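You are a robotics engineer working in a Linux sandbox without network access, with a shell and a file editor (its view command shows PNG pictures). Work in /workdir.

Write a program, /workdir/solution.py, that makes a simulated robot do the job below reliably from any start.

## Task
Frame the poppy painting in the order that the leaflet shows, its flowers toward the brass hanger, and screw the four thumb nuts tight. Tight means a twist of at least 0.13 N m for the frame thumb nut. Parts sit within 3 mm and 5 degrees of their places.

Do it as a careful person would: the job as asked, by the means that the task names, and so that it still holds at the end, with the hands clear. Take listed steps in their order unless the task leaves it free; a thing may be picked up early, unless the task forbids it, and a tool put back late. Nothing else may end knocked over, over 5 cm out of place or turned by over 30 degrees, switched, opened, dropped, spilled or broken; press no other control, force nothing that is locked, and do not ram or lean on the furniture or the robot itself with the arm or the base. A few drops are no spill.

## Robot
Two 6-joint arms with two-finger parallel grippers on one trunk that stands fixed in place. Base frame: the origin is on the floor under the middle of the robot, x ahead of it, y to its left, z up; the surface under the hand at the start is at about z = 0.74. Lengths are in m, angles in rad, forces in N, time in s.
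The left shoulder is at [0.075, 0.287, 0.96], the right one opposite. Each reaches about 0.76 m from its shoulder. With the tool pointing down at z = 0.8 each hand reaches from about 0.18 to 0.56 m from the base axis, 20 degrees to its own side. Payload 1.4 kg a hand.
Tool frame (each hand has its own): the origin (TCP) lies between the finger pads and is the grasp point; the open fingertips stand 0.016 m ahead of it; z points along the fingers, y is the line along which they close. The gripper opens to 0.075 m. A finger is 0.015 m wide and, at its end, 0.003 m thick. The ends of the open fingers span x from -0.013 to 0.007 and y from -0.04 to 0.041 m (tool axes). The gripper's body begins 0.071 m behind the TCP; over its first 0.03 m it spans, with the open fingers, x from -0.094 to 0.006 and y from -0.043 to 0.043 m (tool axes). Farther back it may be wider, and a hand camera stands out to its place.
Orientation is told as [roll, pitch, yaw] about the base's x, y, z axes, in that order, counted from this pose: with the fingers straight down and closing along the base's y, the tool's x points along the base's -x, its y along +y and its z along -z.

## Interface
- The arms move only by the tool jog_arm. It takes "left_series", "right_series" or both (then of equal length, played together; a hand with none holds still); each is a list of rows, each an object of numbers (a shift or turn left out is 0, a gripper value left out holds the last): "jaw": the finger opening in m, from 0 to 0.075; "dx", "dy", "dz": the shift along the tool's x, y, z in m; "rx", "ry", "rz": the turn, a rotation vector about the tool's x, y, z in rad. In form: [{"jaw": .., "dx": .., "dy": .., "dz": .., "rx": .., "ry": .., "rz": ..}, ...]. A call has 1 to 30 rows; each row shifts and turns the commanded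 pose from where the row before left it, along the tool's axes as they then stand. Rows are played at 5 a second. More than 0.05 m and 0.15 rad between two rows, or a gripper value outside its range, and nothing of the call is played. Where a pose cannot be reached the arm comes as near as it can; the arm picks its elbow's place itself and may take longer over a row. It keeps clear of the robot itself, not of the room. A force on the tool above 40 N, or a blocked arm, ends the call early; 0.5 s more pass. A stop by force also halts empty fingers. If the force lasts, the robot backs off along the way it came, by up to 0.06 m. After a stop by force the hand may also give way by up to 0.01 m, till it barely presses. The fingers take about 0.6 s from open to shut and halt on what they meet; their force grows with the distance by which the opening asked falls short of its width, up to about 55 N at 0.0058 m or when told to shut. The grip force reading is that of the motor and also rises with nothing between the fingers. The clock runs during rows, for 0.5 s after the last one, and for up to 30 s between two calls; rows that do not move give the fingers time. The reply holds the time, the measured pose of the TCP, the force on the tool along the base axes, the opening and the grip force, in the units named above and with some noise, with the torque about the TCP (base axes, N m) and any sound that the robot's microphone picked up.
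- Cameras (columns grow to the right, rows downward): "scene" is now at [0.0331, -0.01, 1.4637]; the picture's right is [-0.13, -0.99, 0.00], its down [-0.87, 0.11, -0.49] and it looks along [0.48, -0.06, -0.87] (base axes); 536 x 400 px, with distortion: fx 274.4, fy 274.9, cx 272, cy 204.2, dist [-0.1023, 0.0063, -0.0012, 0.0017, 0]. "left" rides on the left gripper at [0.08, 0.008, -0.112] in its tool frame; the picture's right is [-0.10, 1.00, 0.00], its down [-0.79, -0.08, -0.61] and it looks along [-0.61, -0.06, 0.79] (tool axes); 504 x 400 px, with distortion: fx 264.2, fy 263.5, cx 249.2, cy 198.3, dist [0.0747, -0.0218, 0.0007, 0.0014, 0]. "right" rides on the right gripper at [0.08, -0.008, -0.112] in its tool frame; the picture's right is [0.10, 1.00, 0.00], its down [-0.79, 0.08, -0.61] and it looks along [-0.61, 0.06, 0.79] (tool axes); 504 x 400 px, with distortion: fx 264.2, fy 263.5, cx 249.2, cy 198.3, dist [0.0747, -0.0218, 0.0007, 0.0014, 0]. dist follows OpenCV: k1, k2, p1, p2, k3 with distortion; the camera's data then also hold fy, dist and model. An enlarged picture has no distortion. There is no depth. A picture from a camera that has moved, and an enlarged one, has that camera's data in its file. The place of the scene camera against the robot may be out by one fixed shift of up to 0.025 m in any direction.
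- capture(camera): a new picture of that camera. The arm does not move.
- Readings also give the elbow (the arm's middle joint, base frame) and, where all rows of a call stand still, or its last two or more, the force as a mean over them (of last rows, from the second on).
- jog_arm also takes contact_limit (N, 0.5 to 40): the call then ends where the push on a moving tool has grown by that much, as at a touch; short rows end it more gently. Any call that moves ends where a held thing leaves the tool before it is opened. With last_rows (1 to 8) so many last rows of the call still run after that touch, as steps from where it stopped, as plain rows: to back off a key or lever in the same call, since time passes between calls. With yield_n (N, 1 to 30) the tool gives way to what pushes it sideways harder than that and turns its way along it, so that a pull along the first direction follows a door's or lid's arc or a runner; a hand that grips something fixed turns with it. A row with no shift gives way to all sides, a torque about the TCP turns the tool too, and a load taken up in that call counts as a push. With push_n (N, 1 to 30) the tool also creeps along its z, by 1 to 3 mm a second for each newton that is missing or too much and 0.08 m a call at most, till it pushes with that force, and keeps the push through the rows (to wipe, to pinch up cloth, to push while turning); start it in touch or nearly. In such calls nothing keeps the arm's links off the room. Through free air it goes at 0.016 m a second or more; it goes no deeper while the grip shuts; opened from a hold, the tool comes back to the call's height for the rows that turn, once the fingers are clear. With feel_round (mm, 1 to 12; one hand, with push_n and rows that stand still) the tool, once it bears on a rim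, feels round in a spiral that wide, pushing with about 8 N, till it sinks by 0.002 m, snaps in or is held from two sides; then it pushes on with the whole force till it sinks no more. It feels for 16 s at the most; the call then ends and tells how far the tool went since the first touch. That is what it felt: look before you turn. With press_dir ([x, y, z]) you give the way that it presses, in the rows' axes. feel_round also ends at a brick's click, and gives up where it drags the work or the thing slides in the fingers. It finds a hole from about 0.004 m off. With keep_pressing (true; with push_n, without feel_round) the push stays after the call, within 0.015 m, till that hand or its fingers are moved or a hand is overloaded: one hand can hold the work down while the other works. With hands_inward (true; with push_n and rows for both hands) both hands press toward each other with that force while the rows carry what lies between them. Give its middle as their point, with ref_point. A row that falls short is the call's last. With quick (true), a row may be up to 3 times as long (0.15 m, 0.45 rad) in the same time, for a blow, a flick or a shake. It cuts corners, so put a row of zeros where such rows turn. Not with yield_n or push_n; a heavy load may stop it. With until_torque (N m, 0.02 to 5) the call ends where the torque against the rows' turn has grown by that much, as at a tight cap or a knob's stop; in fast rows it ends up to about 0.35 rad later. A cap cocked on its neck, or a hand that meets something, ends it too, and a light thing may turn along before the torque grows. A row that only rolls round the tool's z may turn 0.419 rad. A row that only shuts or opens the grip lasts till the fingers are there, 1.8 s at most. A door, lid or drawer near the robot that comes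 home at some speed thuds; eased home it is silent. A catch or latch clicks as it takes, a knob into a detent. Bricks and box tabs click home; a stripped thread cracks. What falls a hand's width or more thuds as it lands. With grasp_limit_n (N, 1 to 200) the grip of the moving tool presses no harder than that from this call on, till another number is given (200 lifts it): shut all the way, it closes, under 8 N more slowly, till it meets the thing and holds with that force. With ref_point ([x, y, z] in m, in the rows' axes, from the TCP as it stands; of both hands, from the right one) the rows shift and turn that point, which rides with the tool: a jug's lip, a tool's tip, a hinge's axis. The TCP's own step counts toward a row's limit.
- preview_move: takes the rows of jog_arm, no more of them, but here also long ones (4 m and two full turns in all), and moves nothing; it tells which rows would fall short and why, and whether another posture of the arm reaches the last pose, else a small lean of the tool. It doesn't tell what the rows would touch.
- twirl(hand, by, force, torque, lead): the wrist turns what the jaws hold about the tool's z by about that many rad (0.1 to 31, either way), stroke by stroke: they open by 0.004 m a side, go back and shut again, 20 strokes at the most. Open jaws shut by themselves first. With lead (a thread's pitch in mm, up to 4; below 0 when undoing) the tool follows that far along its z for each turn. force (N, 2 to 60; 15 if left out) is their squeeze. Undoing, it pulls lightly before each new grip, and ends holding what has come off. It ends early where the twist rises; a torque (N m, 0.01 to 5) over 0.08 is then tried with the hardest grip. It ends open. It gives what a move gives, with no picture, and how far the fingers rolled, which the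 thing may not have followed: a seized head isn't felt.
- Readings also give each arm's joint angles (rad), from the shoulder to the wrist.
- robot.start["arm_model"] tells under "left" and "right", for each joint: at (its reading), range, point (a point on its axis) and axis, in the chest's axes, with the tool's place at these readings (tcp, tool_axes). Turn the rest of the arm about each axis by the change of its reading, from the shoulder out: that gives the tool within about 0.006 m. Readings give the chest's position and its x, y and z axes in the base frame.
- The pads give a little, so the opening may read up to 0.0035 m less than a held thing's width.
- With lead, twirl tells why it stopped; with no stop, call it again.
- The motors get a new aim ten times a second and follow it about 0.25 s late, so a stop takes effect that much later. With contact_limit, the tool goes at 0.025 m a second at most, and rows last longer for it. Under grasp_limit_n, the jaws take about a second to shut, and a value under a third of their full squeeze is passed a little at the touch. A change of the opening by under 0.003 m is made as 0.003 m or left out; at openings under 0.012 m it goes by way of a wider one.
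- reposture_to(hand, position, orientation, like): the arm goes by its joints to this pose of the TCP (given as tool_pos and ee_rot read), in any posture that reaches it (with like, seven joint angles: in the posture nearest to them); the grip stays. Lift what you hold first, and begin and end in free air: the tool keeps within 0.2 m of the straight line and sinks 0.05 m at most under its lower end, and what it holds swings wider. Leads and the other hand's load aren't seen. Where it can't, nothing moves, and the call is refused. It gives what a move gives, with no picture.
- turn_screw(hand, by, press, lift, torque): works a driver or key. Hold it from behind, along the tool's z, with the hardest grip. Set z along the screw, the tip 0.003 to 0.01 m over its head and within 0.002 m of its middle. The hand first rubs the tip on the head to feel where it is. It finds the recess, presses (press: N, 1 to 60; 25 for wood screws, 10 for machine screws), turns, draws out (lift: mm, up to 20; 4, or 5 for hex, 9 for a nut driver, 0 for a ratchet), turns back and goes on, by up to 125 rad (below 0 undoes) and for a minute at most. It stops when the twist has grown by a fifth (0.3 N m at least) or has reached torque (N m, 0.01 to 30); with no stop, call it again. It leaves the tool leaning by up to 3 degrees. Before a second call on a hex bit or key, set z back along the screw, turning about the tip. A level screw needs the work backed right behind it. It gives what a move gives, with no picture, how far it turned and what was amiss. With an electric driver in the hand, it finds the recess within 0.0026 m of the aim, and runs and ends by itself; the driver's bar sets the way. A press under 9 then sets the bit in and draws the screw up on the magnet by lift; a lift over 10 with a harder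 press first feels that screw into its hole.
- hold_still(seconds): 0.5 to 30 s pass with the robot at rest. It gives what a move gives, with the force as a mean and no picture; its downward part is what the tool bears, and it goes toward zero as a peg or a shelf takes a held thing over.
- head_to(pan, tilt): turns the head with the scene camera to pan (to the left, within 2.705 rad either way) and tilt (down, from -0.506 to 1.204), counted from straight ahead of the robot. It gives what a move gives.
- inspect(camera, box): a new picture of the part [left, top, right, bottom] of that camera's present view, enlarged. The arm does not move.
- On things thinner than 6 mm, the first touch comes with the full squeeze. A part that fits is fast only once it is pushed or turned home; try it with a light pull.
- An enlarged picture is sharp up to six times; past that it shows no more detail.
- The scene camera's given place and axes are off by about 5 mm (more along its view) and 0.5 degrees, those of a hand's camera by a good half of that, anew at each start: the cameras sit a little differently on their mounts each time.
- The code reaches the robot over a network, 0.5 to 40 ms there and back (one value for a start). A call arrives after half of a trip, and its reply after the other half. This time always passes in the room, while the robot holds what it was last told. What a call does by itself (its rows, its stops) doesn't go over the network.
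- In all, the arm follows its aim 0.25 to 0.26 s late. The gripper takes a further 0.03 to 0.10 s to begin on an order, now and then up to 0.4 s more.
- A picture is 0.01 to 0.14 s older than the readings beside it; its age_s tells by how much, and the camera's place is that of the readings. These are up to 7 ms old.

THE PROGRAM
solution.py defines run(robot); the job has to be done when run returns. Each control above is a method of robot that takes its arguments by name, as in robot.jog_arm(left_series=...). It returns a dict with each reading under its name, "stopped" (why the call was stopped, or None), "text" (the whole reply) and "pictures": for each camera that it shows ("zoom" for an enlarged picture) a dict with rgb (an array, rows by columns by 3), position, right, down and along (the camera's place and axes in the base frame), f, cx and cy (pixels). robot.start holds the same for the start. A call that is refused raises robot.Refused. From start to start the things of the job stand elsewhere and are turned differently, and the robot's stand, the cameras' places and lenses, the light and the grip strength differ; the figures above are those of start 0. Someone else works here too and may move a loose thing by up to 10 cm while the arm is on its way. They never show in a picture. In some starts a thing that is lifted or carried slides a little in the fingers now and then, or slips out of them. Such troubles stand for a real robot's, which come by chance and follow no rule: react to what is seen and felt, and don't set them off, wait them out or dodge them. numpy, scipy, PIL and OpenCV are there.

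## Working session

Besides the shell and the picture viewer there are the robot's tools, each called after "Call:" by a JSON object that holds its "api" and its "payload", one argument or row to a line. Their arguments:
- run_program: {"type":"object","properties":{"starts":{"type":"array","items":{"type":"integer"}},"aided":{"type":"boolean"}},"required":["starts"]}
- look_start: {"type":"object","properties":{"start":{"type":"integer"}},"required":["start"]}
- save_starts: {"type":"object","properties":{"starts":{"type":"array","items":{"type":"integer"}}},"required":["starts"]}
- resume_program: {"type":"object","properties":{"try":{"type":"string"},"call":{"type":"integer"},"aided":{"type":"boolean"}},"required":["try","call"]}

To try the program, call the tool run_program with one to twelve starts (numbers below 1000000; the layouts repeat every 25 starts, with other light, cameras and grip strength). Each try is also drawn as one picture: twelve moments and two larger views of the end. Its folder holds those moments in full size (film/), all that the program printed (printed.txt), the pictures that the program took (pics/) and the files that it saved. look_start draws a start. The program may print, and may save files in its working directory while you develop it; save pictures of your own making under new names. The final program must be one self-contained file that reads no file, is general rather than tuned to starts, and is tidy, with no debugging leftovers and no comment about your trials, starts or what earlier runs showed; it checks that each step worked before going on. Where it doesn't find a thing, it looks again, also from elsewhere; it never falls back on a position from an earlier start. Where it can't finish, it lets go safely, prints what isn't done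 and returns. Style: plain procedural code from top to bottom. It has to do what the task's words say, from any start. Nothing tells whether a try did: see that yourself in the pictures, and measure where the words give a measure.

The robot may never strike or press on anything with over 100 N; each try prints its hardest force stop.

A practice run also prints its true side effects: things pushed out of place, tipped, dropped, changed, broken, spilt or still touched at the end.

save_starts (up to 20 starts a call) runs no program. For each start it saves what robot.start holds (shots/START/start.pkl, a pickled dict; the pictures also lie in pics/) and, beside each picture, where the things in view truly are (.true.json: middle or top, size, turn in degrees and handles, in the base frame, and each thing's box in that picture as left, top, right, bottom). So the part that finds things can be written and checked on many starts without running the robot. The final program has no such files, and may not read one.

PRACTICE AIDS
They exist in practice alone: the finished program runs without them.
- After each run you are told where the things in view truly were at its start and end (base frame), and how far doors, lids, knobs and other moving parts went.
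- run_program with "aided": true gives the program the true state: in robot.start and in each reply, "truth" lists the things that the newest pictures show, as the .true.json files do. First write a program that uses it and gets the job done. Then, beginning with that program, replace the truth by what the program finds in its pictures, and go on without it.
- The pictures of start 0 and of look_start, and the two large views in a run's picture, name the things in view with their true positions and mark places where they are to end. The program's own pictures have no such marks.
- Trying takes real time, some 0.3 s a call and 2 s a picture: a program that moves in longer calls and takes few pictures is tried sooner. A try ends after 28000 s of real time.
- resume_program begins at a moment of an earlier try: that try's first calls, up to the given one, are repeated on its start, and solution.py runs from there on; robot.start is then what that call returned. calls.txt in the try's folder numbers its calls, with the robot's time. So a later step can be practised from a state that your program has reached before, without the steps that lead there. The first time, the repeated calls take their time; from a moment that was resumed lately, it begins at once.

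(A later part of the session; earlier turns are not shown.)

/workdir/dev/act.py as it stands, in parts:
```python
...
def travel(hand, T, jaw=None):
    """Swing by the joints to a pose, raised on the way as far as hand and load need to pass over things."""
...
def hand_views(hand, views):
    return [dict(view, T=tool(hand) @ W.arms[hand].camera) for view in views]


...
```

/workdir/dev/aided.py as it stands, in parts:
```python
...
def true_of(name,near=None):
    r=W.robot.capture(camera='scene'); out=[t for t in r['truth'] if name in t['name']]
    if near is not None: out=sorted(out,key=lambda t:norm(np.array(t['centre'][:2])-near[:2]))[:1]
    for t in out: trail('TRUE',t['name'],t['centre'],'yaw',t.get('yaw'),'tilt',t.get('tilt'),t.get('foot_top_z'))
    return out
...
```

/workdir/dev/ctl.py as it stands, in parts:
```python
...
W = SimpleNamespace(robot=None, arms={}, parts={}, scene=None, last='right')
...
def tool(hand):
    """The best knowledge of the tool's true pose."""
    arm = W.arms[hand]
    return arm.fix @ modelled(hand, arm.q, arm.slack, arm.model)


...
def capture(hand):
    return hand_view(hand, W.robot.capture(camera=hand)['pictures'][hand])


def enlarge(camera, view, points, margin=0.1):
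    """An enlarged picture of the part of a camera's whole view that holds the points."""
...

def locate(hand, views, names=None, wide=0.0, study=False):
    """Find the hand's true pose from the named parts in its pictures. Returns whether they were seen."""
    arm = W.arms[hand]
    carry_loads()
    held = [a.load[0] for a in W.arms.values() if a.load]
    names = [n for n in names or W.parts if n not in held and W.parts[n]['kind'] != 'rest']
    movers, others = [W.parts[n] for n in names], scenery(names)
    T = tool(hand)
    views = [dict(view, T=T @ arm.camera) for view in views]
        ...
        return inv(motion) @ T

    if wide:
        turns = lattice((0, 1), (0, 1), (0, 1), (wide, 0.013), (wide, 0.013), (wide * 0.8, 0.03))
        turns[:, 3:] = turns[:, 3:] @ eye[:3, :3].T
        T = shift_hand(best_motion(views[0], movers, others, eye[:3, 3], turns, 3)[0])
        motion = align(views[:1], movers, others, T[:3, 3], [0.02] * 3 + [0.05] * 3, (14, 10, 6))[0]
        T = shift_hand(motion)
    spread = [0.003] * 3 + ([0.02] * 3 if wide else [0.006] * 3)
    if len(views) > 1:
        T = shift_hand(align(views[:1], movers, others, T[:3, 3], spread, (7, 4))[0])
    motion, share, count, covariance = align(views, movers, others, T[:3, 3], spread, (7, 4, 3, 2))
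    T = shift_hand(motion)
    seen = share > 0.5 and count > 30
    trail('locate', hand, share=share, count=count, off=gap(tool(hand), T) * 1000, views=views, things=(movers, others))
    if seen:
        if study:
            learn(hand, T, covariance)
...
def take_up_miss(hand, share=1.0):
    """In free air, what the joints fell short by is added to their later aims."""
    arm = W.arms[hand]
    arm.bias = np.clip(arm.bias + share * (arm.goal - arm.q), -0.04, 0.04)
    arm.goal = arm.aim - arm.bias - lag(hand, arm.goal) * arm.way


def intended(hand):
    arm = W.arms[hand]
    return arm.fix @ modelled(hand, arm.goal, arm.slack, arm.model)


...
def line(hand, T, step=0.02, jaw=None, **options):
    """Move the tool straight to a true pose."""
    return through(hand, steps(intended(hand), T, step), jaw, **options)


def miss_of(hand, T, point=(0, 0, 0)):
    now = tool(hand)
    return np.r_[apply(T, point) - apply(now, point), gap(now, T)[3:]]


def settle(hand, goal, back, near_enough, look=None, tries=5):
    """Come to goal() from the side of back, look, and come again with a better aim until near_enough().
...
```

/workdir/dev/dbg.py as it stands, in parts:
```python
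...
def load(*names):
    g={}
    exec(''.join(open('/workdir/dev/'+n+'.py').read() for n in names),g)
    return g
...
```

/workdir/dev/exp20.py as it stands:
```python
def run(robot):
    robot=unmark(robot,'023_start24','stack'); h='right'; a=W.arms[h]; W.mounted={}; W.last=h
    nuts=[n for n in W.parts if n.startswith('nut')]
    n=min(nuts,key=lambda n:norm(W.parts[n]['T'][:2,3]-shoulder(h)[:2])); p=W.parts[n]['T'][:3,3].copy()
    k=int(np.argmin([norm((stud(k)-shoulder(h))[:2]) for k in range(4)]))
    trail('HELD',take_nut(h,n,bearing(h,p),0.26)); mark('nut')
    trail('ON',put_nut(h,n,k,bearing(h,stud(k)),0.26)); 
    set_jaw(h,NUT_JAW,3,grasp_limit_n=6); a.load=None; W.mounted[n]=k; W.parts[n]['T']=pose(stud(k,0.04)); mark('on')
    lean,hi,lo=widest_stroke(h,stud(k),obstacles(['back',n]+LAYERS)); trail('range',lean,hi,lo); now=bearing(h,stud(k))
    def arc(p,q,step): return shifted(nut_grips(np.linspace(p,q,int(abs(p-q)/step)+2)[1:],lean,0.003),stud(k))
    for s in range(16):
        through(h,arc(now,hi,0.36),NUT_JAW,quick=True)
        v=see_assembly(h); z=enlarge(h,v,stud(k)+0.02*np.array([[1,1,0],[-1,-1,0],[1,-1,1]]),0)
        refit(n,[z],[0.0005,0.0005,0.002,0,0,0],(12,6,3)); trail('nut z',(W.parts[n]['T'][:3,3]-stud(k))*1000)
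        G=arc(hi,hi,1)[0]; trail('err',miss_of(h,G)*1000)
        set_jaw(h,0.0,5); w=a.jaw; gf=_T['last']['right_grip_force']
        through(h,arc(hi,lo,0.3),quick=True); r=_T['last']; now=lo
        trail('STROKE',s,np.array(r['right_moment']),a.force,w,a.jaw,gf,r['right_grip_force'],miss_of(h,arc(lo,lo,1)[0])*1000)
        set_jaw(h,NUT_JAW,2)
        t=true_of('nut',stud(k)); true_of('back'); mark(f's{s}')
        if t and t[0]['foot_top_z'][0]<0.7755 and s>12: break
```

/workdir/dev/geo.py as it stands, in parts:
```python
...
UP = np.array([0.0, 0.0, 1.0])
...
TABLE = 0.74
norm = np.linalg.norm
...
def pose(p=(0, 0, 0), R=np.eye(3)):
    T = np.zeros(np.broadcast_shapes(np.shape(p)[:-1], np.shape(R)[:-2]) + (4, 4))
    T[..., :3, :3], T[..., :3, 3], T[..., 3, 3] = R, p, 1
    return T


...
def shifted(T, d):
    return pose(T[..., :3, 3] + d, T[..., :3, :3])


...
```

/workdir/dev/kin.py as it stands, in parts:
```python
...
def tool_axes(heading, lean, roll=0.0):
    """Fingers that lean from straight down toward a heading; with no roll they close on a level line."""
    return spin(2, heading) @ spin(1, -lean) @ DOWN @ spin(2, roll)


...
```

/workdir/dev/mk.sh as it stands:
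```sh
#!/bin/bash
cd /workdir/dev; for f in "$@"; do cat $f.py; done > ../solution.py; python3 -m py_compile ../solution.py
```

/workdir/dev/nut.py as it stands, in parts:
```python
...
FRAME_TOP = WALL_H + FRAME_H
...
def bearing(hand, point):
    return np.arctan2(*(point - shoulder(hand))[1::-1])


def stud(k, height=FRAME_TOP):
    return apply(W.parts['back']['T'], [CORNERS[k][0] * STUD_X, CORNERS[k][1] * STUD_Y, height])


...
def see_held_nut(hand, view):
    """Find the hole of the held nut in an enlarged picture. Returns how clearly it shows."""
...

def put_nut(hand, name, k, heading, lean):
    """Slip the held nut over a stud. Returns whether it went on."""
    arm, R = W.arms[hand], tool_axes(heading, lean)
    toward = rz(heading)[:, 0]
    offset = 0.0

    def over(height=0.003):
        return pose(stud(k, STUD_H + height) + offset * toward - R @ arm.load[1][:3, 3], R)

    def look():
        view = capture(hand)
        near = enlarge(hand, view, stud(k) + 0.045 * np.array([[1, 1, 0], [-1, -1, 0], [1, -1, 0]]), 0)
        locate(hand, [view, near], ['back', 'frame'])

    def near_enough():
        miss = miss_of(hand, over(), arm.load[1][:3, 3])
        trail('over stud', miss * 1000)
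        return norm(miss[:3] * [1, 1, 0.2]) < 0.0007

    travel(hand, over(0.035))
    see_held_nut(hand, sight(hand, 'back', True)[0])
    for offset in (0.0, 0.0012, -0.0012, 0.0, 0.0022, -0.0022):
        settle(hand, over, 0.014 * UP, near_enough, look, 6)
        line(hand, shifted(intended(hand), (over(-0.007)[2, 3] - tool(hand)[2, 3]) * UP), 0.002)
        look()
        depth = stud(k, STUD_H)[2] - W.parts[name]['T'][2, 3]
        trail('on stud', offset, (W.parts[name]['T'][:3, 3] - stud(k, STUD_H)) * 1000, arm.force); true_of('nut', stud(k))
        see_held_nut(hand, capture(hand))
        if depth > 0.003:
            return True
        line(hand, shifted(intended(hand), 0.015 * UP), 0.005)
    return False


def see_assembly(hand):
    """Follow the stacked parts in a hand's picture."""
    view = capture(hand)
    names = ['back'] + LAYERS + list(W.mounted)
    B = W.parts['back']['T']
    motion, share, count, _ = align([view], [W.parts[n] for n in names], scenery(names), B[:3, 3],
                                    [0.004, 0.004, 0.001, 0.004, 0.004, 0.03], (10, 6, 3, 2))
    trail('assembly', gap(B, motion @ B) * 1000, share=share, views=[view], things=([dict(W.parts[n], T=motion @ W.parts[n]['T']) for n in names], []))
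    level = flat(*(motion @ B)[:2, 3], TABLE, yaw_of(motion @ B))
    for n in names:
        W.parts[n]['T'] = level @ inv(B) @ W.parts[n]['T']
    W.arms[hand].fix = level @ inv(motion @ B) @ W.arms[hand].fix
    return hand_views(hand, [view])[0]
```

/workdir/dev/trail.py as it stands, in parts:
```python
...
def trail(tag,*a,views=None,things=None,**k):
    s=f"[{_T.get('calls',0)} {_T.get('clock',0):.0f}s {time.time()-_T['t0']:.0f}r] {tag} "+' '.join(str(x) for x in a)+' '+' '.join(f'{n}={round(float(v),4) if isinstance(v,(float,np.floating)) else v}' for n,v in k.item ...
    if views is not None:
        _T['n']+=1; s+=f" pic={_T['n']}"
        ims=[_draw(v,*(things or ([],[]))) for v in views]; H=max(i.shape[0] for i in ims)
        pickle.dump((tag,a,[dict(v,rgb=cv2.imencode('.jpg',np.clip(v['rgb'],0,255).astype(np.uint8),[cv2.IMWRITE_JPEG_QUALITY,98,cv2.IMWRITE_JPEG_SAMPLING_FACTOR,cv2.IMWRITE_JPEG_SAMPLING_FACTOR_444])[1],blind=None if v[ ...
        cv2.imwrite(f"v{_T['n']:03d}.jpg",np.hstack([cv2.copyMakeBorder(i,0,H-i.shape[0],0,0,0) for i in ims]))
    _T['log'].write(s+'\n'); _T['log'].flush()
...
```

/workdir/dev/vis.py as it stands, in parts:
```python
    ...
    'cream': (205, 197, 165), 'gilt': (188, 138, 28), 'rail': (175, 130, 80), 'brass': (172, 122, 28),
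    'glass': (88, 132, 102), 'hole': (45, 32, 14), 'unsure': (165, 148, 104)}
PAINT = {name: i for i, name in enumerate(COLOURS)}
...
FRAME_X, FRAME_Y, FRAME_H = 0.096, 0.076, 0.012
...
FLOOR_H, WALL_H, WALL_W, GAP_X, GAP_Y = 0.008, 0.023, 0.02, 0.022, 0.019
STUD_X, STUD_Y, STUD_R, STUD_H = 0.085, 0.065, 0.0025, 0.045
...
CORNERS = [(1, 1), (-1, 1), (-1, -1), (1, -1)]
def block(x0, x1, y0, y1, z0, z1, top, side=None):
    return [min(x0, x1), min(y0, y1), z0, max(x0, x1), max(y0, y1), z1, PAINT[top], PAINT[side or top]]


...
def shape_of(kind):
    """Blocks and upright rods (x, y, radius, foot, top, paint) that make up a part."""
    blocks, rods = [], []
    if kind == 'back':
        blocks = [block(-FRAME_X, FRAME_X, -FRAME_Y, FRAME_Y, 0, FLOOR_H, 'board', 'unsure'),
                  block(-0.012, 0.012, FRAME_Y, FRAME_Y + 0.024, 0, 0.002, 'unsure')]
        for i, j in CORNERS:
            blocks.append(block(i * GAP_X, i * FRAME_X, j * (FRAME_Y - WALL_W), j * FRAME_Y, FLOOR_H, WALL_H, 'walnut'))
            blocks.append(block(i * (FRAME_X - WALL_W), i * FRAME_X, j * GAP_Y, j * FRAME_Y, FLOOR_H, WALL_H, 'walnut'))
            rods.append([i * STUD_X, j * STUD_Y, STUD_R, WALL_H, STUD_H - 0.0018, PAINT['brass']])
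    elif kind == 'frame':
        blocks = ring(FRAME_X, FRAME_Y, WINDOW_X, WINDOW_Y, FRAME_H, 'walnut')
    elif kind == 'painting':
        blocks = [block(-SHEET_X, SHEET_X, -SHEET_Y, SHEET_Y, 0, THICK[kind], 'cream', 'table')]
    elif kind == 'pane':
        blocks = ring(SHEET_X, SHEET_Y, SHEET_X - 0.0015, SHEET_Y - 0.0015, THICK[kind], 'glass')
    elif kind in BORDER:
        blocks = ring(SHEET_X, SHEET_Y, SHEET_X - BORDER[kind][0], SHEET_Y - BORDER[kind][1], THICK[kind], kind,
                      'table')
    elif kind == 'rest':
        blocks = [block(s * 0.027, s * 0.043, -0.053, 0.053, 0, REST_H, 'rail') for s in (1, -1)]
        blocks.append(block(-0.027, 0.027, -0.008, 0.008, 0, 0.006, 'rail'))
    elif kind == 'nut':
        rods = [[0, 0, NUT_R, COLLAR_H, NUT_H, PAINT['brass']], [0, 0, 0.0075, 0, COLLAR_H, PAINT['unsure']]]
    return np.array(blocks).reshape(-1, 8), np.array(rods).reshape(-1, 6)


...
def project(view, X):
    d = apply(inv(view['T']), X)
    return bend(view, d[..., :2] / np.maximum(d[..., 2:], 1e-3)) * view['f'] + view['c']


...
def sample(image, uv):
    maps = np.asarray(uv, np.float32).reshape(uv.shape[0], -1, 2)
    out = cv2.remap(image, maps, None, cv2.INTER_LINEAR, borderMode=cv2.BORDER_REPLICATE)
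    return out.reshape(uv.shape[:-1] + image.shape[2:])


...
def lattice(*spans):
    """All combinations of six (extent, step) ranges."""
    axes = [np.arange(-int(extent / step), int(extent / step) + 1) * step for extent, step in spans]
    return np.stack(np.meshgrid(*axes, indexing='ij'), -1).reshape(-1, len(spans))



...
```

View /tmp/a.png

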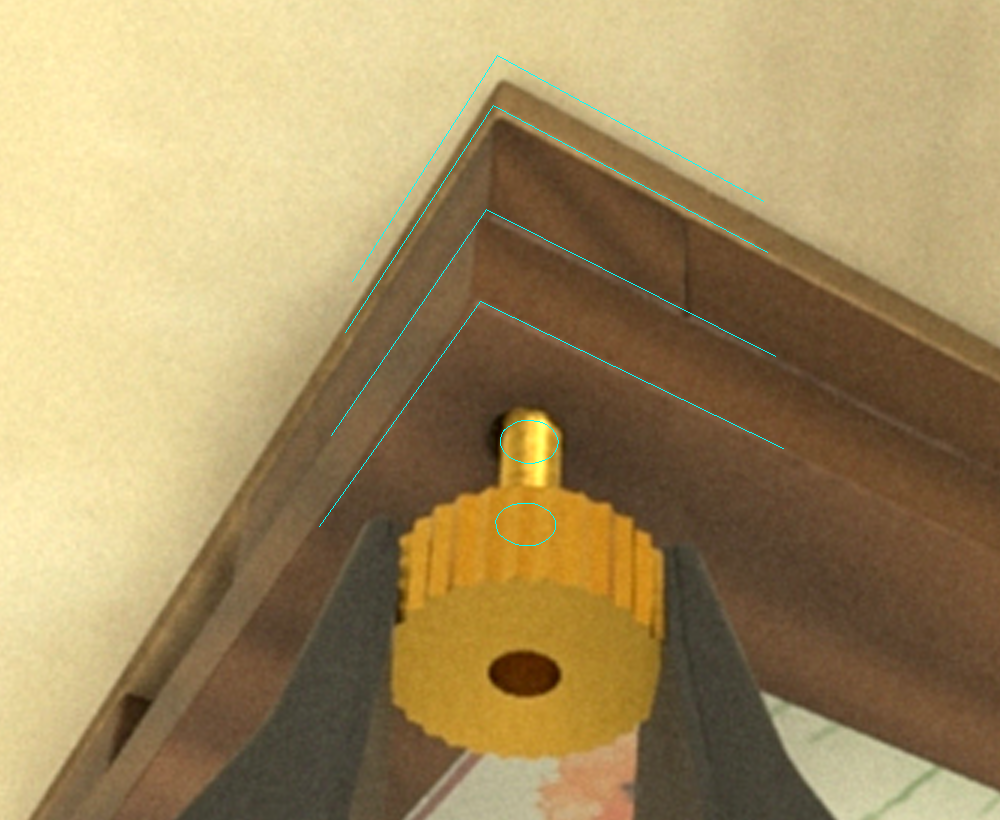

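```bash
cd /workdir/dev && python3 - <<'E'
s=open('ctl.py').read()
s=s.replace("def locate(hand, views, names=None, wide=0.0, study=False):","def locate(hand, views, names=None, wide=0.0, study=False, level=False):")
s=s.replace("""    spread = [0.003] * 3 + ([0.02] * 3 if wide else [0.006] * 3)
""","""    spread = [0.003, 0.003] + [1e-5] * 4 if level else [0.003] * 3 + [0.02 if wide else 0.006] * 3
""")
open('ctl.py','w').write(s)
s=open('vis.py').read()
s=s.replace("'unsure': (165, 148, 104)}","'plank': (122, 90, 52), 'unsure': (165, 148, 104)}")
s=s.replace("""        blocks = [block(-FRAME_X, FRAME_X, -FRAME_Y, FRAME_Y, 0, FLOOR_H, 'board', 'unsure'),
""","""        blocks = [block(-FRAME_X, FRAME_X, -FRAME_Y, FRAME_Y, 0, FLOOR_H, 'board', 'unsure'),
""")
s=s.replace(" 'plank': (122, 90, 52),","")
s+='''

def find_pin(view, foot, radius, height, reach):
    """The level shift of a brass pin with a chamfered tip from where it is expected, and how clearly it shows."""
    a = np.linspace(0, 2 * np.pi, 24)
    circle = np.column_stack([np.cos(a), np.sin(a), 0 * a])
    top = project(view, foot + height * UP)
    size = np.ptp(project(view, foot + radius * circle)[:, 0])
    half = int(3 * size)

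    def shape(wider, low):
        rings = [(radius + wider, low), (radius + wider, height - 0.0018), (radius - 0.0009 + wider, height + wider / 2)]
        uv = np.vstack([project(view, foot + r * circle + z * UP) for r, z in rings]) - top + half
        mask = np.zeros((2 * half + 1,) * 2, np.uint8)
        return cv2.fillConvexPoly(mask, cv2.convexHull((uv * 16).astype(np.int32)), 255, cv2.LINE_AA, 4) / 255

    inside = shape(0, 0.4 * height)
    outside = np.maximum(shape(0.0012, 0.5 * height) - shape(0, -height), 0)
    colour = np.clip(view['rgb'], 0, 255).astype(np.uint8)
    change = np.log(colour + 6.0) - np.log(cv2.medianBlur(colour, 2 * int(2 * size) + 1) + 6.0)
    brassy = np.clip(np.maximum(change[..., 0], 0) + np.maximum(change[..., 0] - change[..., 2], 0), 0, 0.7) / 0.7
    fit = cv2.filter2D(brassy, -1, inside / inside.sum() - outside / outside.sum())
    shifts = lattice((reach, 0.0001), (reach, 0.0001), (0, 1))
    score = sample(fit.astype(np.float32), project(view, foot + height * UP + shifts))
    return shifts[score.argmax()], score.max()
'''
open('vis.py','w').write(s)

s=open('nut.py').read()
a=s.index('def put_nut'); b=s.index('def see_assembly')
s=s[:a]+'''def put_nut(hand, name, k, heading, lean):
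    """Touch the frame with the held nut to learn its height, then slip it over a stud. Returns whether it went on."""
    arm, R = W.arms[hand], tool_axes(heading, lean)
    beside = W.parts['back']['T'][:3, :3] @ [-0.03 * CORNERS[k][0], -0.003 * CORNERS[k][1], 0]
    offset = np.zeros(3)

    def over(height, aside=0.0):
        return pose(stud(k, height) + offset + aside - R @ arm.load[1][:3, 3], R)

    def foot():
        """The height of the nut's foot. Under pressure the links take up a sixth of what the readings fall short."""
        return W.parts[name]['T'][2, 3] - TABLE + (tool(hand)[2, 3] - intended(hand)[2, 3]) / 6

    def look():
        view = capture(hand)
        near = enlarge(hand, view, stud(k) + 0.03 * np.array([[1, 1, 0], [-1, -1, 0], [1, -1, 0]]), 0)
        locate(hand, [view], ['back', 'frame'], level=True)
        return hand_views(hand, [near])[0]

    travel(hand, over(STUD_H + 0.025, beside))
    view = capture(hand)
    locate(hand, [view], wide=0.06, study=True)
    see_held_nut(hand, hand_views(hand, [view])[0])
    line(hand, over(FRAME_TOP + 0.012, beside), 0.008)
    take_up_miss(hand)
    line(hand, over(FRAME_TOP - 0.007, beside), 0.003)
    trail('touch', (foot() - FRAME_TOP) * 1000, (tool(hand)[2, 3] - intended(hand)[2, 3]) * 1000, arm.force); true_of('nut', stud(k))
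    arm.fix = pose((FRAME_TOP - foot()) * UP) @ arm.fix
    line(hand, over(STUD_H + 0.015, beside), 0.008)
    see_held_nut(hand, capture(hand))
    for attempt in range(8):
        def near_enough():
            miss = miss_of(hand, over(STUD_H + 0.013), arm.load[1][:3, 3])
            trail('over stud', miss * 1000)
            return norm(miss[:2]) < 0.0007

        def find_stud():
            view = look()
            shift, score = find_pin(view, stud(k), STUD_R, STUD_H - FRAME_TOP, 0.007)
            trail('pin', shift * 1000, score=score, views=[view], things=([dict(W.parts['back'], T=shifted(W.parts['back']['T'], shift))], [W.parts['frame']]))
            if score > 0.3:
                offset[:] = shift

        settle(hand, lambda: over(STUD_H + 0.013), 0.014 * UP, near_enough, find_stud, 5)
        true_of('nut', stud(k))
        line(hand, shifted(intended(hand), -(foot() - STUD_H + 0.011) * UP), 0.003)
        look()
        trail('on stud', (foot() - STUD_H) * 1000, (W.parts[name]['T'][:3, 3] - stud(k, STUD_H) - offset) * 1000, arm.force); true_of('nut', stud(k)); true_of('back')
        if foot() < STUD_H - 0.003:
            return True
        line(hand, shifted(intended(hand), 0.025 * UP), 0.008)
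    return False


'''+s[b:]
open('nut.py','w').write(s)
s=open('exp20.py').read()
s=s.replace("    trail('ON',put_nut(h,n,k,bearing(h,stud(k)),0.26)); \n","    ok=put_nut(h,n,k,bearing(h,stud(k)),0.26); trail('ON',ok)\n    if not ok: return\n")
open('exp20.py','w').write(s)
E
./mk.sh geo kin vis ctl plan act lay nut trail aided exp20
```

```text
(no output)
```

Call:
{"api": "resume_program", "payload": {
  "try": "023_start24",
  "call": 259,
  "aided": true
}}

```text
start 24: the program ran to its end; ended at 569 s after 246 calls; force stops 0; side effects: none; picture: runs/026_start24/film.png
truly, at the start (base frame, m): frame back middle [0.494, -0.022, 0.763], turned -89.0 degrees; poppy painting middle [0.518, -0.281, 0.755], turned -91.0 degrees; red window mount middle [0.325, 0.062, 0.755], turned -88.0 degrees; cream window mount middle [0.33, -0.32, 0.755], turned -94.0 degrees; gilt slip middle [0.303, -0.121, 0.755], turned -76.0 degrees; acrylic pane middle [0.278, 0.232, 0.755], turned -88.0 degrees; walnut frame middle [0.537, 0.26, 0.746], turned -59.0 degrees; frame thumb nut middle [0.57, -0.169, 0.746], turned 73.0 degrees; frame thumb nut middle [0.525, -0.398, 0.746], turned 31.0 degrees; frame thumb nut middle [0.633, -0.003, 0.746], turned -169.0 degrees; frame thumb nut middle [0.441, -0.397, 0.746], turned -45.0 degrees; sheet rest middle [0.33, -0.32, 0.747], turned -94.0 degrees; sheet rest middle [0.278, 0.232, 0.747], turned -88.0 degrees; sheet rest middle [0.303, -0.121, 0.747], turned -76.0 degrees; sheet rest middle [0.518, -0.281, 0.747], turned -91.0 degrees; sheet rest middle [0.325, 0.062, 0.747], turned -88.0 degrees
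truly, at the end (base frame, m): frame back middle [0.498, -0.022, 0.763], turned -90.0 degrees; poppy painting middle [0.486, -0.022, 0.749], turned -90.0 degrees; red window mount middle [0.486, -0.022, 0.752], turned -90.0 degrees; cream window mount middle [0.486, -0.021, 0.755], turned -90.0 degrees; gilt slip middle [0.486, -0.021, 0.758], turned -90.0 degrees; acrylic pane middle [0.486, -0.022, 0.761], turned -90.0 degrees; walnut frame middle [0.486, -0.021, 0.769], turned -90.0 degrees; frame thumb nut middle [0.57, -0.169, 0.746], turned 73.0 degrees; frame thumb nut middle [0.633, -0.003, 0.746], turned -169.0 degrees; frame thumb nut middle [0.421, -0.107, 0.782], turned -22.0 degrees; sheet rest middle [0.303, -0.121, 0.747], turned -76.0 degrees; sheet rest middle [0.517, -0.281, 0.747], turned -91.0 degrees; sheet rest middle [0.325, 0.062, 0.747], turned -88.0 degrees; sheet rest middle [0.33, -0.32, 0.747], turned -94.0 degrees; sheet rest middle [0.278, 0.231, 0.747], turned -87.0 degrees; framing leaflet middle [0.772, -0.014, 0.873], turned -92.0 degrees
truly, parts that move: white box right front ear turns from 90 (shut) to 0 (open) degrees: -0 at the start, -0 to -0 on the way, -0 at the end; white box inner wall turns from 90 (shut) to 0 (open) degrees: -0 at the start, -0 to -0 on the way, -0 at the end; white box wall top turns from 90 (shut) to 0 (open) degrees: -0 at the start, -0 to -0 on the way, -0 at the end
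```

```bash
cd /workdir/runs && f() { sed 's/^\[\([0-9]*\) [^]]*\]/\1/' | cut -c1-150; }; grep -vE "locate|refit|MARK|assembly|travel" 026_start24/trail.txt | sed 's/TRUE frame //;s/thumb //' | f
```

```text
270 at nut [ 0.8   0.02  0.61 -2.59 -1.06  3.96] 
271 jaw 0.0201 [ 0.62  0.62 19.49] 
274 held nut [ 0.32  0.26 -0.  ] contrast=2.1683 pic=9
274 HELD True 
277 held nut [-0.04  0.01  0.  ] contrast=2.2539 pic=11
279 touch -3.822048337094531 2.7136709279999005 [-0.9 -0.6  4. ] 
280 nut [0.42, -0.08, 0.782] yaw 2.0 tilt 1 [0.775, 0.789] 
283 held nut [ 0.25  0.1  -0.  ] contrast=2.3114 pic=12
286 pin [2.7 2.  0. ] score=0.9014 pic=14
286 over stud [ 1.4   1.76 -1.12  2.57 -0.25  1.7 ] 
289 pin [2.6 1.2 0. ] score=0.8982 pic=16
289 over stud [ 0.67 -0.01  0.29 -2.85  4.69  0.03] 
290 nut [0.419, -0.108, 0.805] yaw 2.0 tilt 1 [0.799, 0.812] 
293 on stud 0.1932051995079606 [-0.87  0.74 -1.41] [ 2.  -0.2  7.7] 
294 nut [0.419, -0.108, 0.792] yaw 2.0 tilt 1 [0.785, 0.798] 
295 back [0.496, -0.021, 0.763] yaw -89.0 tilt 0 [0.74, 0.785] 
299 pin [2.8 1.9 0. ] score=0.9 pic=19
299 over stud [ 0.07 -0.17 -1.1   6.58 -3.96  3.21] 
300 nut [0.42, -0.108, 0.807] yaw 2.0 tilt 1 [0.8, 0.813] 
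303 on stud 0.14589467707883802 [-2.76 -5.45 -1.45] [1.2 0.2 7.4] 
304 nut [0.419, -0.108, 0.792] yaw 2.0 tilt 1 [0.785, 0.799] 
305 back [0.496, -0.021, 0.763] yaw -89.0 tilt 0 [0.74, 0.785] 
309 pin [ 0.9 -3.7  0. ] score=0.8621 pic=22
309 over stud [-2.38 -5.43  0.18 -1.21  2.17 -3.02] 
312 pin [ 1.  -4.3  0. ] score=0.8826 pic=24
312 over stud [ 1.22 -1.44  0.03  1.55  0.28  1.5 ] 
315 pin [ 1.  -4.1  0. ] score=0.8852 pic=26
315 over stud [-0.35 -0.51  0.13  1.4   0.21  1.46] 
316 nut [0.42, -0.108, 0.805] yaw 2.0 tilt 1 [0.799, 0.812] 
319 on stud 0.12653581041283807 [-0.09 -0.04 -1.46] [-0.1  0.5  8.8] 
320 nut [0.42, -0.108, 0.792] yaw 2.0 tilt 1 [0.785, 0.799] 
321 back [0.496, -0.021, 0.763] yaw -89.0 tilt 0 [0.74, 0.785] 
325 pin [ 0.6 -3.9  0. ] score=0.8736 pic=29
325 over stud [ 0.78  1.48  0.49 -2.8  -2.83 -0.76] 
328 pin [ 0.8 -3.8  0. ] score=0.8737 pic=31
328 over stud [ 0.14 -0.11 -1.47 -4.64  6.22 -1.29] 
329 nut [0.42, -0.108, 0.807] yaw 2.0 tilt 1 [0.8, 0.813] 
332 on stud 0.07828345341760051 [-0.37  0.14 -1.51] [-1.3 -2.   9. ] 
333 nut [0.42, -0.108, 0.792] yaw 2.0 tilt 1 [0.785, 0.798] 
334 back [0.496, -0.021, 0.763] yaw -89.0 tilt 0 [0.74, 0.785] 
338 pin [ 1.  -4.1  0. ] score=0.8736 pic=34
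338 over stud [-0.4  -0.82  0.05  7.84 -6.87  1.25] 
341 pin [ 0.7 -4.1  0. ] score=0.8822 pic=36
341 over stud [ 0.21 -0.45  0.48 -5.1   0.49 -0.01] 
342 nut [0.42, -0.108, 0.805] yaw 2.0 tilt 1 [0.798, 0.812] 
345 on stud -0.16897611667755774 [ 0.13  0.47 -1.72] [0.9 0.3 8.5] 
346 nut [0.42, -0.108, 0.792] yaw 2.0 tilt 1 [0.785, 0.798] 
347 back [0.496, -0.021, 0.763] yaw -89.0 tilt 0 [0.74, 0.785] 
351 pin [ 0.9 -4.   0. ] score=0.8806 pic=39
351 over stud [ 0.24  0.7   1.03  3.91  1.22 -1.79] 
354 pin [ 0.9 -4.   0. ] score=0.8766 pic=41
354 over stud [-0.27  0.09 -0.44 -2.65 -0.6   0.45] 
355 nut [0.42, -0.108, 0.806] yaw 2.0 tilt 1 [0.799, 0.813] 
358 on stud 0.2072013551738111 [ 0.02  0.36 -1.39] [2.5 0.4 9.2] 
359 nut [0.42, -0.108, 0.792] yaw 2.0 tilt 1 [0.785, 0.798] 
360 back [0.496, -0.021, 0.763] yaw -89.0 tilt 0 [0.74, 0.785] 
364 pin [ 1.  -4.2  0. ] score=0.8763 pic=44
364 over stud [ 0.76 -0.54  0.13  0.44 -2.44 -2.99] 
367 pin [ 0.9 -4.   0. ] score=0.8822 pic=46
367 over stud [0.75 0.57 0.76 0.15 2.96 2.5 ] 
370 pin [ 1.1 -3.7  0. ] score=0.875 pic=48
370 over stud [-1.29 -0.11 -0.62 -2.03  3.11  2.  ] 
373 pin [ 0.9 -4.   0. ] score=0.8779 pic=50
373 over stud [ 0.58 -0.59  0.42  2.27 -3.77  0.27] 
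376 pin [ 0.9 -4.3  0. ] score=0.8805 pic=52
376 over stud [ 0.08 -0.44 -0.43 -3.35  1.15 -1.5 ] 
377 nut [0.419, -0.108, 0.805] yaw 2.0 tilt 1 [0.799, 0.812] 
380 on stud -0.1384585190957882 [-1.08  0.57 -1.69] [1.2 0.5 8.4] 
381 nut [0.419, -0.108, 0.792] yaw 2.0 tilt 1 [0.785, 0.798] 
382 back [0.496, -0.021, 0.763] yaw -89.0 tilt 0 [0.74, 0.785] 
386 pin [ 0.5 -4.   0. ] score=0.8812 pic=55
386 over stud [ 0.2  -0.36 -0.15  0.18  2.84 -0.51] 
387 nut [0.42, -0.108, 0.806] yaw 2.0 tilt 1 [0.799, 0.812] 
390 on stud -5.911303652580149 [ 0.81  1.02 -6.64] [0.5 0.8 5.5] 
391 nut [0.421, -0.107, 0.787] yaw 2.0 tilt 0 [0.78, 0.793] 
392 back [0.496, -0.021, 0.763] yaw -89.0 tilt 0 [0.74, 0.785] 
392 ON True 
393 range 0.26 2.3990304797967505 -1.4406938745907742 
396 nut z [-1.03  0.75  4.77] 
396 err [-3.92 -3.93  3.73 13.06 -1.69 -0.04] 
398 STROKE 0 [ 0.01 -0.09  0.09] [-5.7 -4.2 -1.2] 0.0216 0.0214 7.1 6.6 [ 0.06 -1.08  3.76 -5.63 -0.97 -0.83] 
400 nut [0.421, -0.106, 0.786] yaw 144.0 tilt 0 [0.78, 0.793] 
401 back [0.497, -0.02, 0.763] yaw -89.0 tilt 0 [0.74, 0.785] 
404 nut z [-0.39  0.27  5.37] 
404 err [-2.4   4.12 -1.34 13.9  -3.42 -0.12] 
406 STROKE 1 [-0.06 -0.11  0.09] [-4.  -3.5 -0.7] 0.0214 0.0202 7.6 4.4 [-0.83 -0.05  0.44  2.81  3.03 -1.57] 
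408 nut [0.421, -0.106, 0.786] yaw -59.0 tilt 0 [0.779, 0.792] 
409 back [0.496, -0.02, 0.763] yaw -89.0 tilt 0 [0.74, 0.785] 
412 nut z [-0.21  0.15  5.82] 
412 err [-0.43  0.27  0.33  6.02 -5.49 -0.48] 
414 STROKE 2 [-0.04 -0.09  0.09] [-1.5 -3.3 -0.8] 0.0207 0.0206 8.0 7.5 [-1.47  1.2   0.94  6.94  3.75 -3.66] 
416 nut [0.421, -0.106, 0.785] yaw 79.0 tilt 0 [0.779, 0.792] 
417 back [0.496, -0.02, 0.763] yaw -89.0 tilt 0 [0.74, 0.785] 
420 nut z [-0.47 -0.01  6.31] 
420 err [ 1.46  2.17  0.75  7.24 -3.96  3.44] 
422 STROKE 3 [-0.03 -0.06  0.08] [-5.8 -4.8  1.3] 0.0211 0.0211 6.9 6.3 [-0.28  1.56  1.01  5.06  0.52 -3.82] 
424 nut [0.42, -0.106, 0.785] yaw -142.0 tilt 0 [0.778, 0.791] 
425 back [0.496, -0.02, 0.763] yaw -89.0 tilt 0 [0.74, 0.785] 
428 nut z [-0.96 -0.14  6.42] 
428 err [-0.13  4.02  0.26 14.27 -5.73  3.32] 
430 STROKE 4 [-0.05 -0.02  0.1 ] [-0.5 -1.2 -0.3] 0.0214 0.0214 7.7 6.8 [ 0.28 -0.9   0.81 -2.28  0.91 -3.01] 
432 nut [0.42, -0.106, 0.784] yaw -3.0 tilt 0 [0.778, 0.791] 
433 back [0.496, -0.02, 0.763] yaw -89.0 tilt 0 [0.74, 0.785] 
436 nut z [-1.02 -0.21  7.05] 
436 err [-0.23  2.58 -0.05 10.38 -3.2   3.92] 
438 STROKE 5 [-0.02 -0.04  0.05] [-3.2 -2.9  0.8] 0.0216 0.0216 6.5 6.0 [ 0.8  -0.44 -0.03  1.08 -0.77 -1.56] 
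440 nut [0.419, -0.106, 0.784] yaw 136.0 tilt 0 [0.777, 0.79] 
441 back [0.496, -0.02, 0.763] yaw -90.0 tilt 0 [0.74, 0.785] 
444 nut z [-1.06 -0.2   7.38] 
444 err [-0.13  2.61 -0.45  9.79  1.01  3.53] 
446 STROKE 6 [-0.04 -0.05  0.07] [-5.6 -4.   1.6] 0.0218 0.0218 6.9 7.2 [ 1.16 -1.17 -0.04 -2.26 -5.54 -9.34] 
448 nut [0.419, -0.106, 0.783] yaw -78.0 tilt 0 [0.777, 0.79] 
449 back [0.496, -0.02, 0.763] yaw -89.0 tilt 0 [0.74, 0.785] 
452 nut z [-0.83 -0.31  8.37] 
452 err [-1.02  6.09 -0.92 18.65  3.16  4.56] 
454 STROKE 7 [-0.01 -0.07  0.07] [-5.4 -3.3  0.7] 0.0211 0.0202 8.7 3.7 [ 1.41 -2.57  0.05 -7.13 -8.33 -8.31] 
456 nut [0.419, -0.106, 0.783] yaw 75.0 tilt 0 [0.776, 0.789] 
457 back [0.495, -0.021, 0.763] yaw -90.0 tilt 0 [0.74, 0.785] 
460 nut z [-0.16 -0.36  8.8 ] 
460 err [-1.04  2.81 -1.43 19.19  2.72  5.19] 
462 STROKE 8 [ 0.   -0.03  0.12] [-0.8 -1.8  1.6] 0.0209 0.0202 4.6 5.0 [-0.62 -0.9  -1.46 -3.19 -2.64 -4.54] 
464 nut [0.419, -0.106, 0.782] yaw -150.0 tilt 0 [0.776, 0.789] 
465 back [0.495, -0.021, 0.763] yaw -89.0 tilt 0 [0.74, 0.785] 
468 nut z [ 0.1  -0.55  8.97] 
468 err [-1.48  5.27 -2.24 24.48  4.83  2.66] 
470 STROKE 9 [ 0.04 -0.07  0.17] [-3.9 -4.1  1.4] 0.0207 0.0207 7.3 10.1 [  0.37  -1.75  -1.46  -5.99  -3.64 -15.21] 
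472 nut [0.419, -0.106, 0.782] yaw -7.0 tilt 0 [0.775, 0.788] 
473 back [0.495, -0.021, 0.763] yaw -89.0 tilt 0 [0.74, 0.785] 
476 nut z [ 0.41 -0.75  9.35] 
476 err [-0.6   7.07 -2.99 30.63  3.01  5.21] 
478 STROKE 10 [-0.01 -0.04  0.07] [-2.5 -0.8  1.9] 0.0214 0.0046 6.8 0.1 [  1.67 -14.22  -2.96 -47.2   -5.16  -7.96] 
480 nut [0.419, -0.107, 0.782] yaw -18.0 tilt 0 [0.775, 0.788] 
481 back [0.496, -0.022, 0.763] yaw -90.0 tilt 0 [0.74, 0.785] 
484 nut z [ 0.37 -1.35  8.65] 
484 err [-2.02  9.39 -3.44 29.35  2.91  9.2 ] 
486 STROKE 11 [-0.03 -0.05  0.03] [-3.3 -3.4  2. ] 0.0204 0.0207 6.6 4.0 [-0.44  2.7  -3.08 13.27  0.44 -0.98] 
488 nut [0.419, -0.106, 0.782] yaw -21.0 tilt 0 [0.775, 0.788] 
489 back [0.497, -0.022, 0.763] yaw -91.0 tilt 0 [0.74, 0.785] 
492 nut z [ 0.68 -1.07  7.87] 
492 err [-3.31 10.36 -3.4  35.76  7.95 15.13] 
494 stopped right why=stopped in row 11 (right hand): the held thing left the tool; the commanded pose is now the measured one
494 STROKE 12 [-0.02  0.04  0.01] [-0.1  0.5  0.3] 0.0201 0.0 8.4 27.1 [  20.92   -2.84   -1.04  -45.34  -63.13 -910.44] 
496 nut [0.42, -0.107, 0.782] yaw -22.0 tilt 0 [0.775, 0.788] 
497 back [0.497, -0.022, 0.763] yaw -90.0 tilt 0 [0.74, 0.785] 
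500 nut z [ 0.84 -1.17  8.68] 
500 err [-2.86 10.07 -3.93 43.03 18.27 15.28] 
502 stopped right why=stopped in row 5 (right hand): the held thing left the tool; the commanded pose is now the measured one
502 STROKE 13 [-0.01  0.04  0.05] [ 4.   1.2 -1. ] 0.0202 0.0 7.1 0.1 [   12.08    26.82    -3.02    -2.62  -105.86 -2385.24] 
504 nut [0.421, -0.107, 0.782] yaw -22.0 tilt 0 [0.775, 0.788] 
505 back [0.498, -0.022, 0.763] yaw -90.0 tilt 0 [0.74, 0.785] 
```

```bash
cd /workdir/dev && wc -l *.py && cat mk.sh && cat geo.py kin.py
```

```text
    81 act.py
    71 aided.py
   338 ctl.py
    24 dbg.py
    34 exp1.py
    22 exp10.py
    16 exp11.py
    18 exp12.py
    32 exp13.py
    11 exp14.py
    12 exp15.py
    18 exp16.py
    20 exp17.py
    16 exp18.py
    16 exp19.py
    18 exp2.py
    22 exp20.py
    44 exp3.py
    25 exp4.py
     9 exp5.py
    27 exp6.py
     7 exp7.py
    33 exp8.py
    23 exp9.py
    85 geo.py
    75 kin.py
   240 lay.py
     9 layouts.py
    63 lib0.py
   147 nut.py
    44 p1.py
     7 p2.py
    17 p3.py
   189 plan.py
    15 show.py
    11 t1.py
    27 t10.py
    12 t11.py
    25 t12.py
    13 t13.py
    27 t14.py
    66 t2.py
    51 t3.py
    25 t4.py
    15 t5.py
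    19 t6.py
    34 t7.py
    25 t8.py
    12 t9.py
    52 trail.py
    31 util.py
   349 vis.py
  2622 total
#!/bin/bash
cd /workdir/dev; for f in "$@"; do cat $f.py; done > ../solution.py; python3 -m py_compile ../solution.py
import itertools
from types import SimpleNamespace

import cv2
import numpy as np
from scipy.optimize import least_squares
from scipy.spatial.transform import Rotation

# ---------------------------------------------------------------- geometry

UP = np.array([0.0, 0.0, 1.0])
DOWN = np.diag([-1.0, 1.0, -1.0])
TABLE = 0.74
norm = np.linalg.norm


def turn(vector):
    return Rotation.from_rotvec(np.array(vector, float)).as_matrix()


def turn_of(R):
    return Rotation.from_matrix(R).as_rotvec()


def rx(a):
    return turn([a, 0, 0])


def ry(a):
    return turn([0, a, 0])


def rz(a):
    return turn([0, 0, a])


def wrap(a, period=2 * np.pi):
    return (a + period / 2) % period - period / 2


def pose(p=(0, 0, 0), R=np.eye(3)):
    T = np.zeros(np.broadcast_shapes(np.shape(p)[:-1], np.shape(R)[:-2]) + (4, 4))
    T[..., :3, :3], T[..., :3, 3], T[..., 3, 3] = R, p, 1
    return T


def inv(T):
    return np.linalg.inv(T)


def apply(T, X):
    return np.asarray(X, float) @ T[:3, :3].T + T[:3, 3]


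def shifted(T, d):
    return pose(T[..., :3, 3] + d, T[..., :3, :3])


def about(point, R, d=0.0):
    """The motion that turns by R about a point and shifts by d."""
    point = np.asarray(point, float)
    return pose(point - R @ point + d, R)


def gap(A, B):
    """Shift and turn, in base axes, that lead from pose A to pose B."""
    return np.r_[B[:3, 3] - A[:3, 3], turn_of(B[:3, :3] @ A[:3, :3].T)]


def blend(A, B, s):
    d = gap(A, B) * s
    return pose(A[:3, 3] + d[:3], turn(d[3:]) @ A[:3, :3])


def yaw_of(T):
    return np.arctan2(T[1, 0], T[0, 0])


def tilt_of(T):
    return np.arccos(np.clip(T[2, 2], -1, 1))


def flat(x, y, z, yaw):
    return pose([x, y, z], rz(yaw))


# ---------------------------------------------------------------- the arms

SIDE = {'left': 1.0, 'right': -1.0}
LIMITS = np.array([[-2.583, 3.019], [-1.535, 2.059], [0.035, 3.054], [-1.535, 1.535], [0.035, 3.106], [-2.059, 2.059]])
UPPER, FORE, FORE_BEND = 0.264, np.hypot(0.06, 0.245), np.arctan2(0.06, 0.245)
WRIST_TO_TCP = np.array([0.044, 0.0, 0.1663])


def shoulder(hand):
    return np.array([0.06, 0.3 * SIDE[hand], 0.96])


def spin(axis, a):
    """Turns about one of the axes, for an angle or an array of angles."""
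    i, j = (axis + 1) % 3, (axis + 2) % 3
    R = np.zeros(np.shape(a) + (3, 3))
    R[..., axis, axis] = 1
    R[..., i, i] = R[..., j, j] = np.cos(a)
    R[..., j, i] = np.sin(a)
    R[..., i, j] = -R[..., j, i]
    return R


def chain(hand, q):
    """The tool's pose, and a point and the axis of each joint."""
    m = -SIDE[hand]
    R = spin(2, m * q[0])
    points, axes = [shoulder(hand)], [m * UP]
    p = points[0] + 0.02 * R[:, 0]
    for angle, link in zip(q[1:4], ([0, 0, UPPER], [-0.06, 0, 0.245], [0, 0, 0.074])):
        points.append(p)
        axes.append(R[:, 1])
        R = R @ spin(1, angle)
        p = p + R @ link
    axes.append(m * R[:, 0])
    R = R @ spin(0, m * (q[4] - np.pi / 2)) @ spin(2, m * q[5])
    return pose(p + R @ WRIST_TO_TCP, R), np.array(points + [p, p]), np.array(axes + [m * R[:, 2]])


def forward(hand, q):
    return chain(hand, q)[0]


def jacobian(hand, q):
    T, points, axes = chain(hand, q)
    return np.vstack([np.cross(axes, T[:3, 3] - points).T, axes.T])


def inverse(hand, T):
    """Joint angles for one or many tool poses, and how far they stay from the limits (below 0: out of reach)."""
    m = -SIDE[hand]
    x, y, z = np.moveaxis(T[..., :3, 3] - T[..., :3, :3] @ WRIST_TO_TCP - shoulder(hand), -1, 0)
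    swing = np.arctan2(y, x)
    L = spin(2, -swing) @ T[..., :3, :3]
    side = np.arccos(np.clip(m * L[..., 1, 2], -1, 1))
    pitch = np.arctan2(L[..., 0, 2], L[..., 2, 2]) % (2 * np.pi)
    rest = spin(0, m * (np.pi / 2 - side)) @ spin(1, -pitch) @ L
    u, w = np.hypot(x, y) - 0.02 - 0.074 * np.sin(pitch), z - 0.074 * np.cos(pitch)
    d = np.hypot(u, w)
    elbow = np.arccos(np.clip((d * d - UPPER ** 2 - FORE ** 2) / (2 * UPPER * FORE), -1, 1))
    lean = np.arctan2(u, w) - np.arctan2(FORE * np.sin(elbow), UPPER + FORE * np.cos(elbow))
    q = np.stack([m * swing, lean, elbow + FORE_BEND, pitch - lean - elbow - FORE_BEND, side,
                  m * np.arctan2(rest[..., 1, 0], rest[..., 0, 0])], -1)
    return q, np.minimum(np.minimum(q - LIMITS[:, 0], LIMITS[:, 1] - q).min(-1), 10 * (UPPER + FORE - d))


def tool_axes(heading, lean, roll=0.0):
    """Fingers that lean from straight down toward a heading; with no roll they close on a level line."""
    return spin(2, heading) @ spin(1, -lean) @ DOWN @ spin(2, roll)


def read_pose(reply, hand):
    return pose(reply[hand + '_tool_pos'], Rotation.from_euler('xyz', reply[hand + '_ee_rot']).as_matrix() @ DOWN)
```

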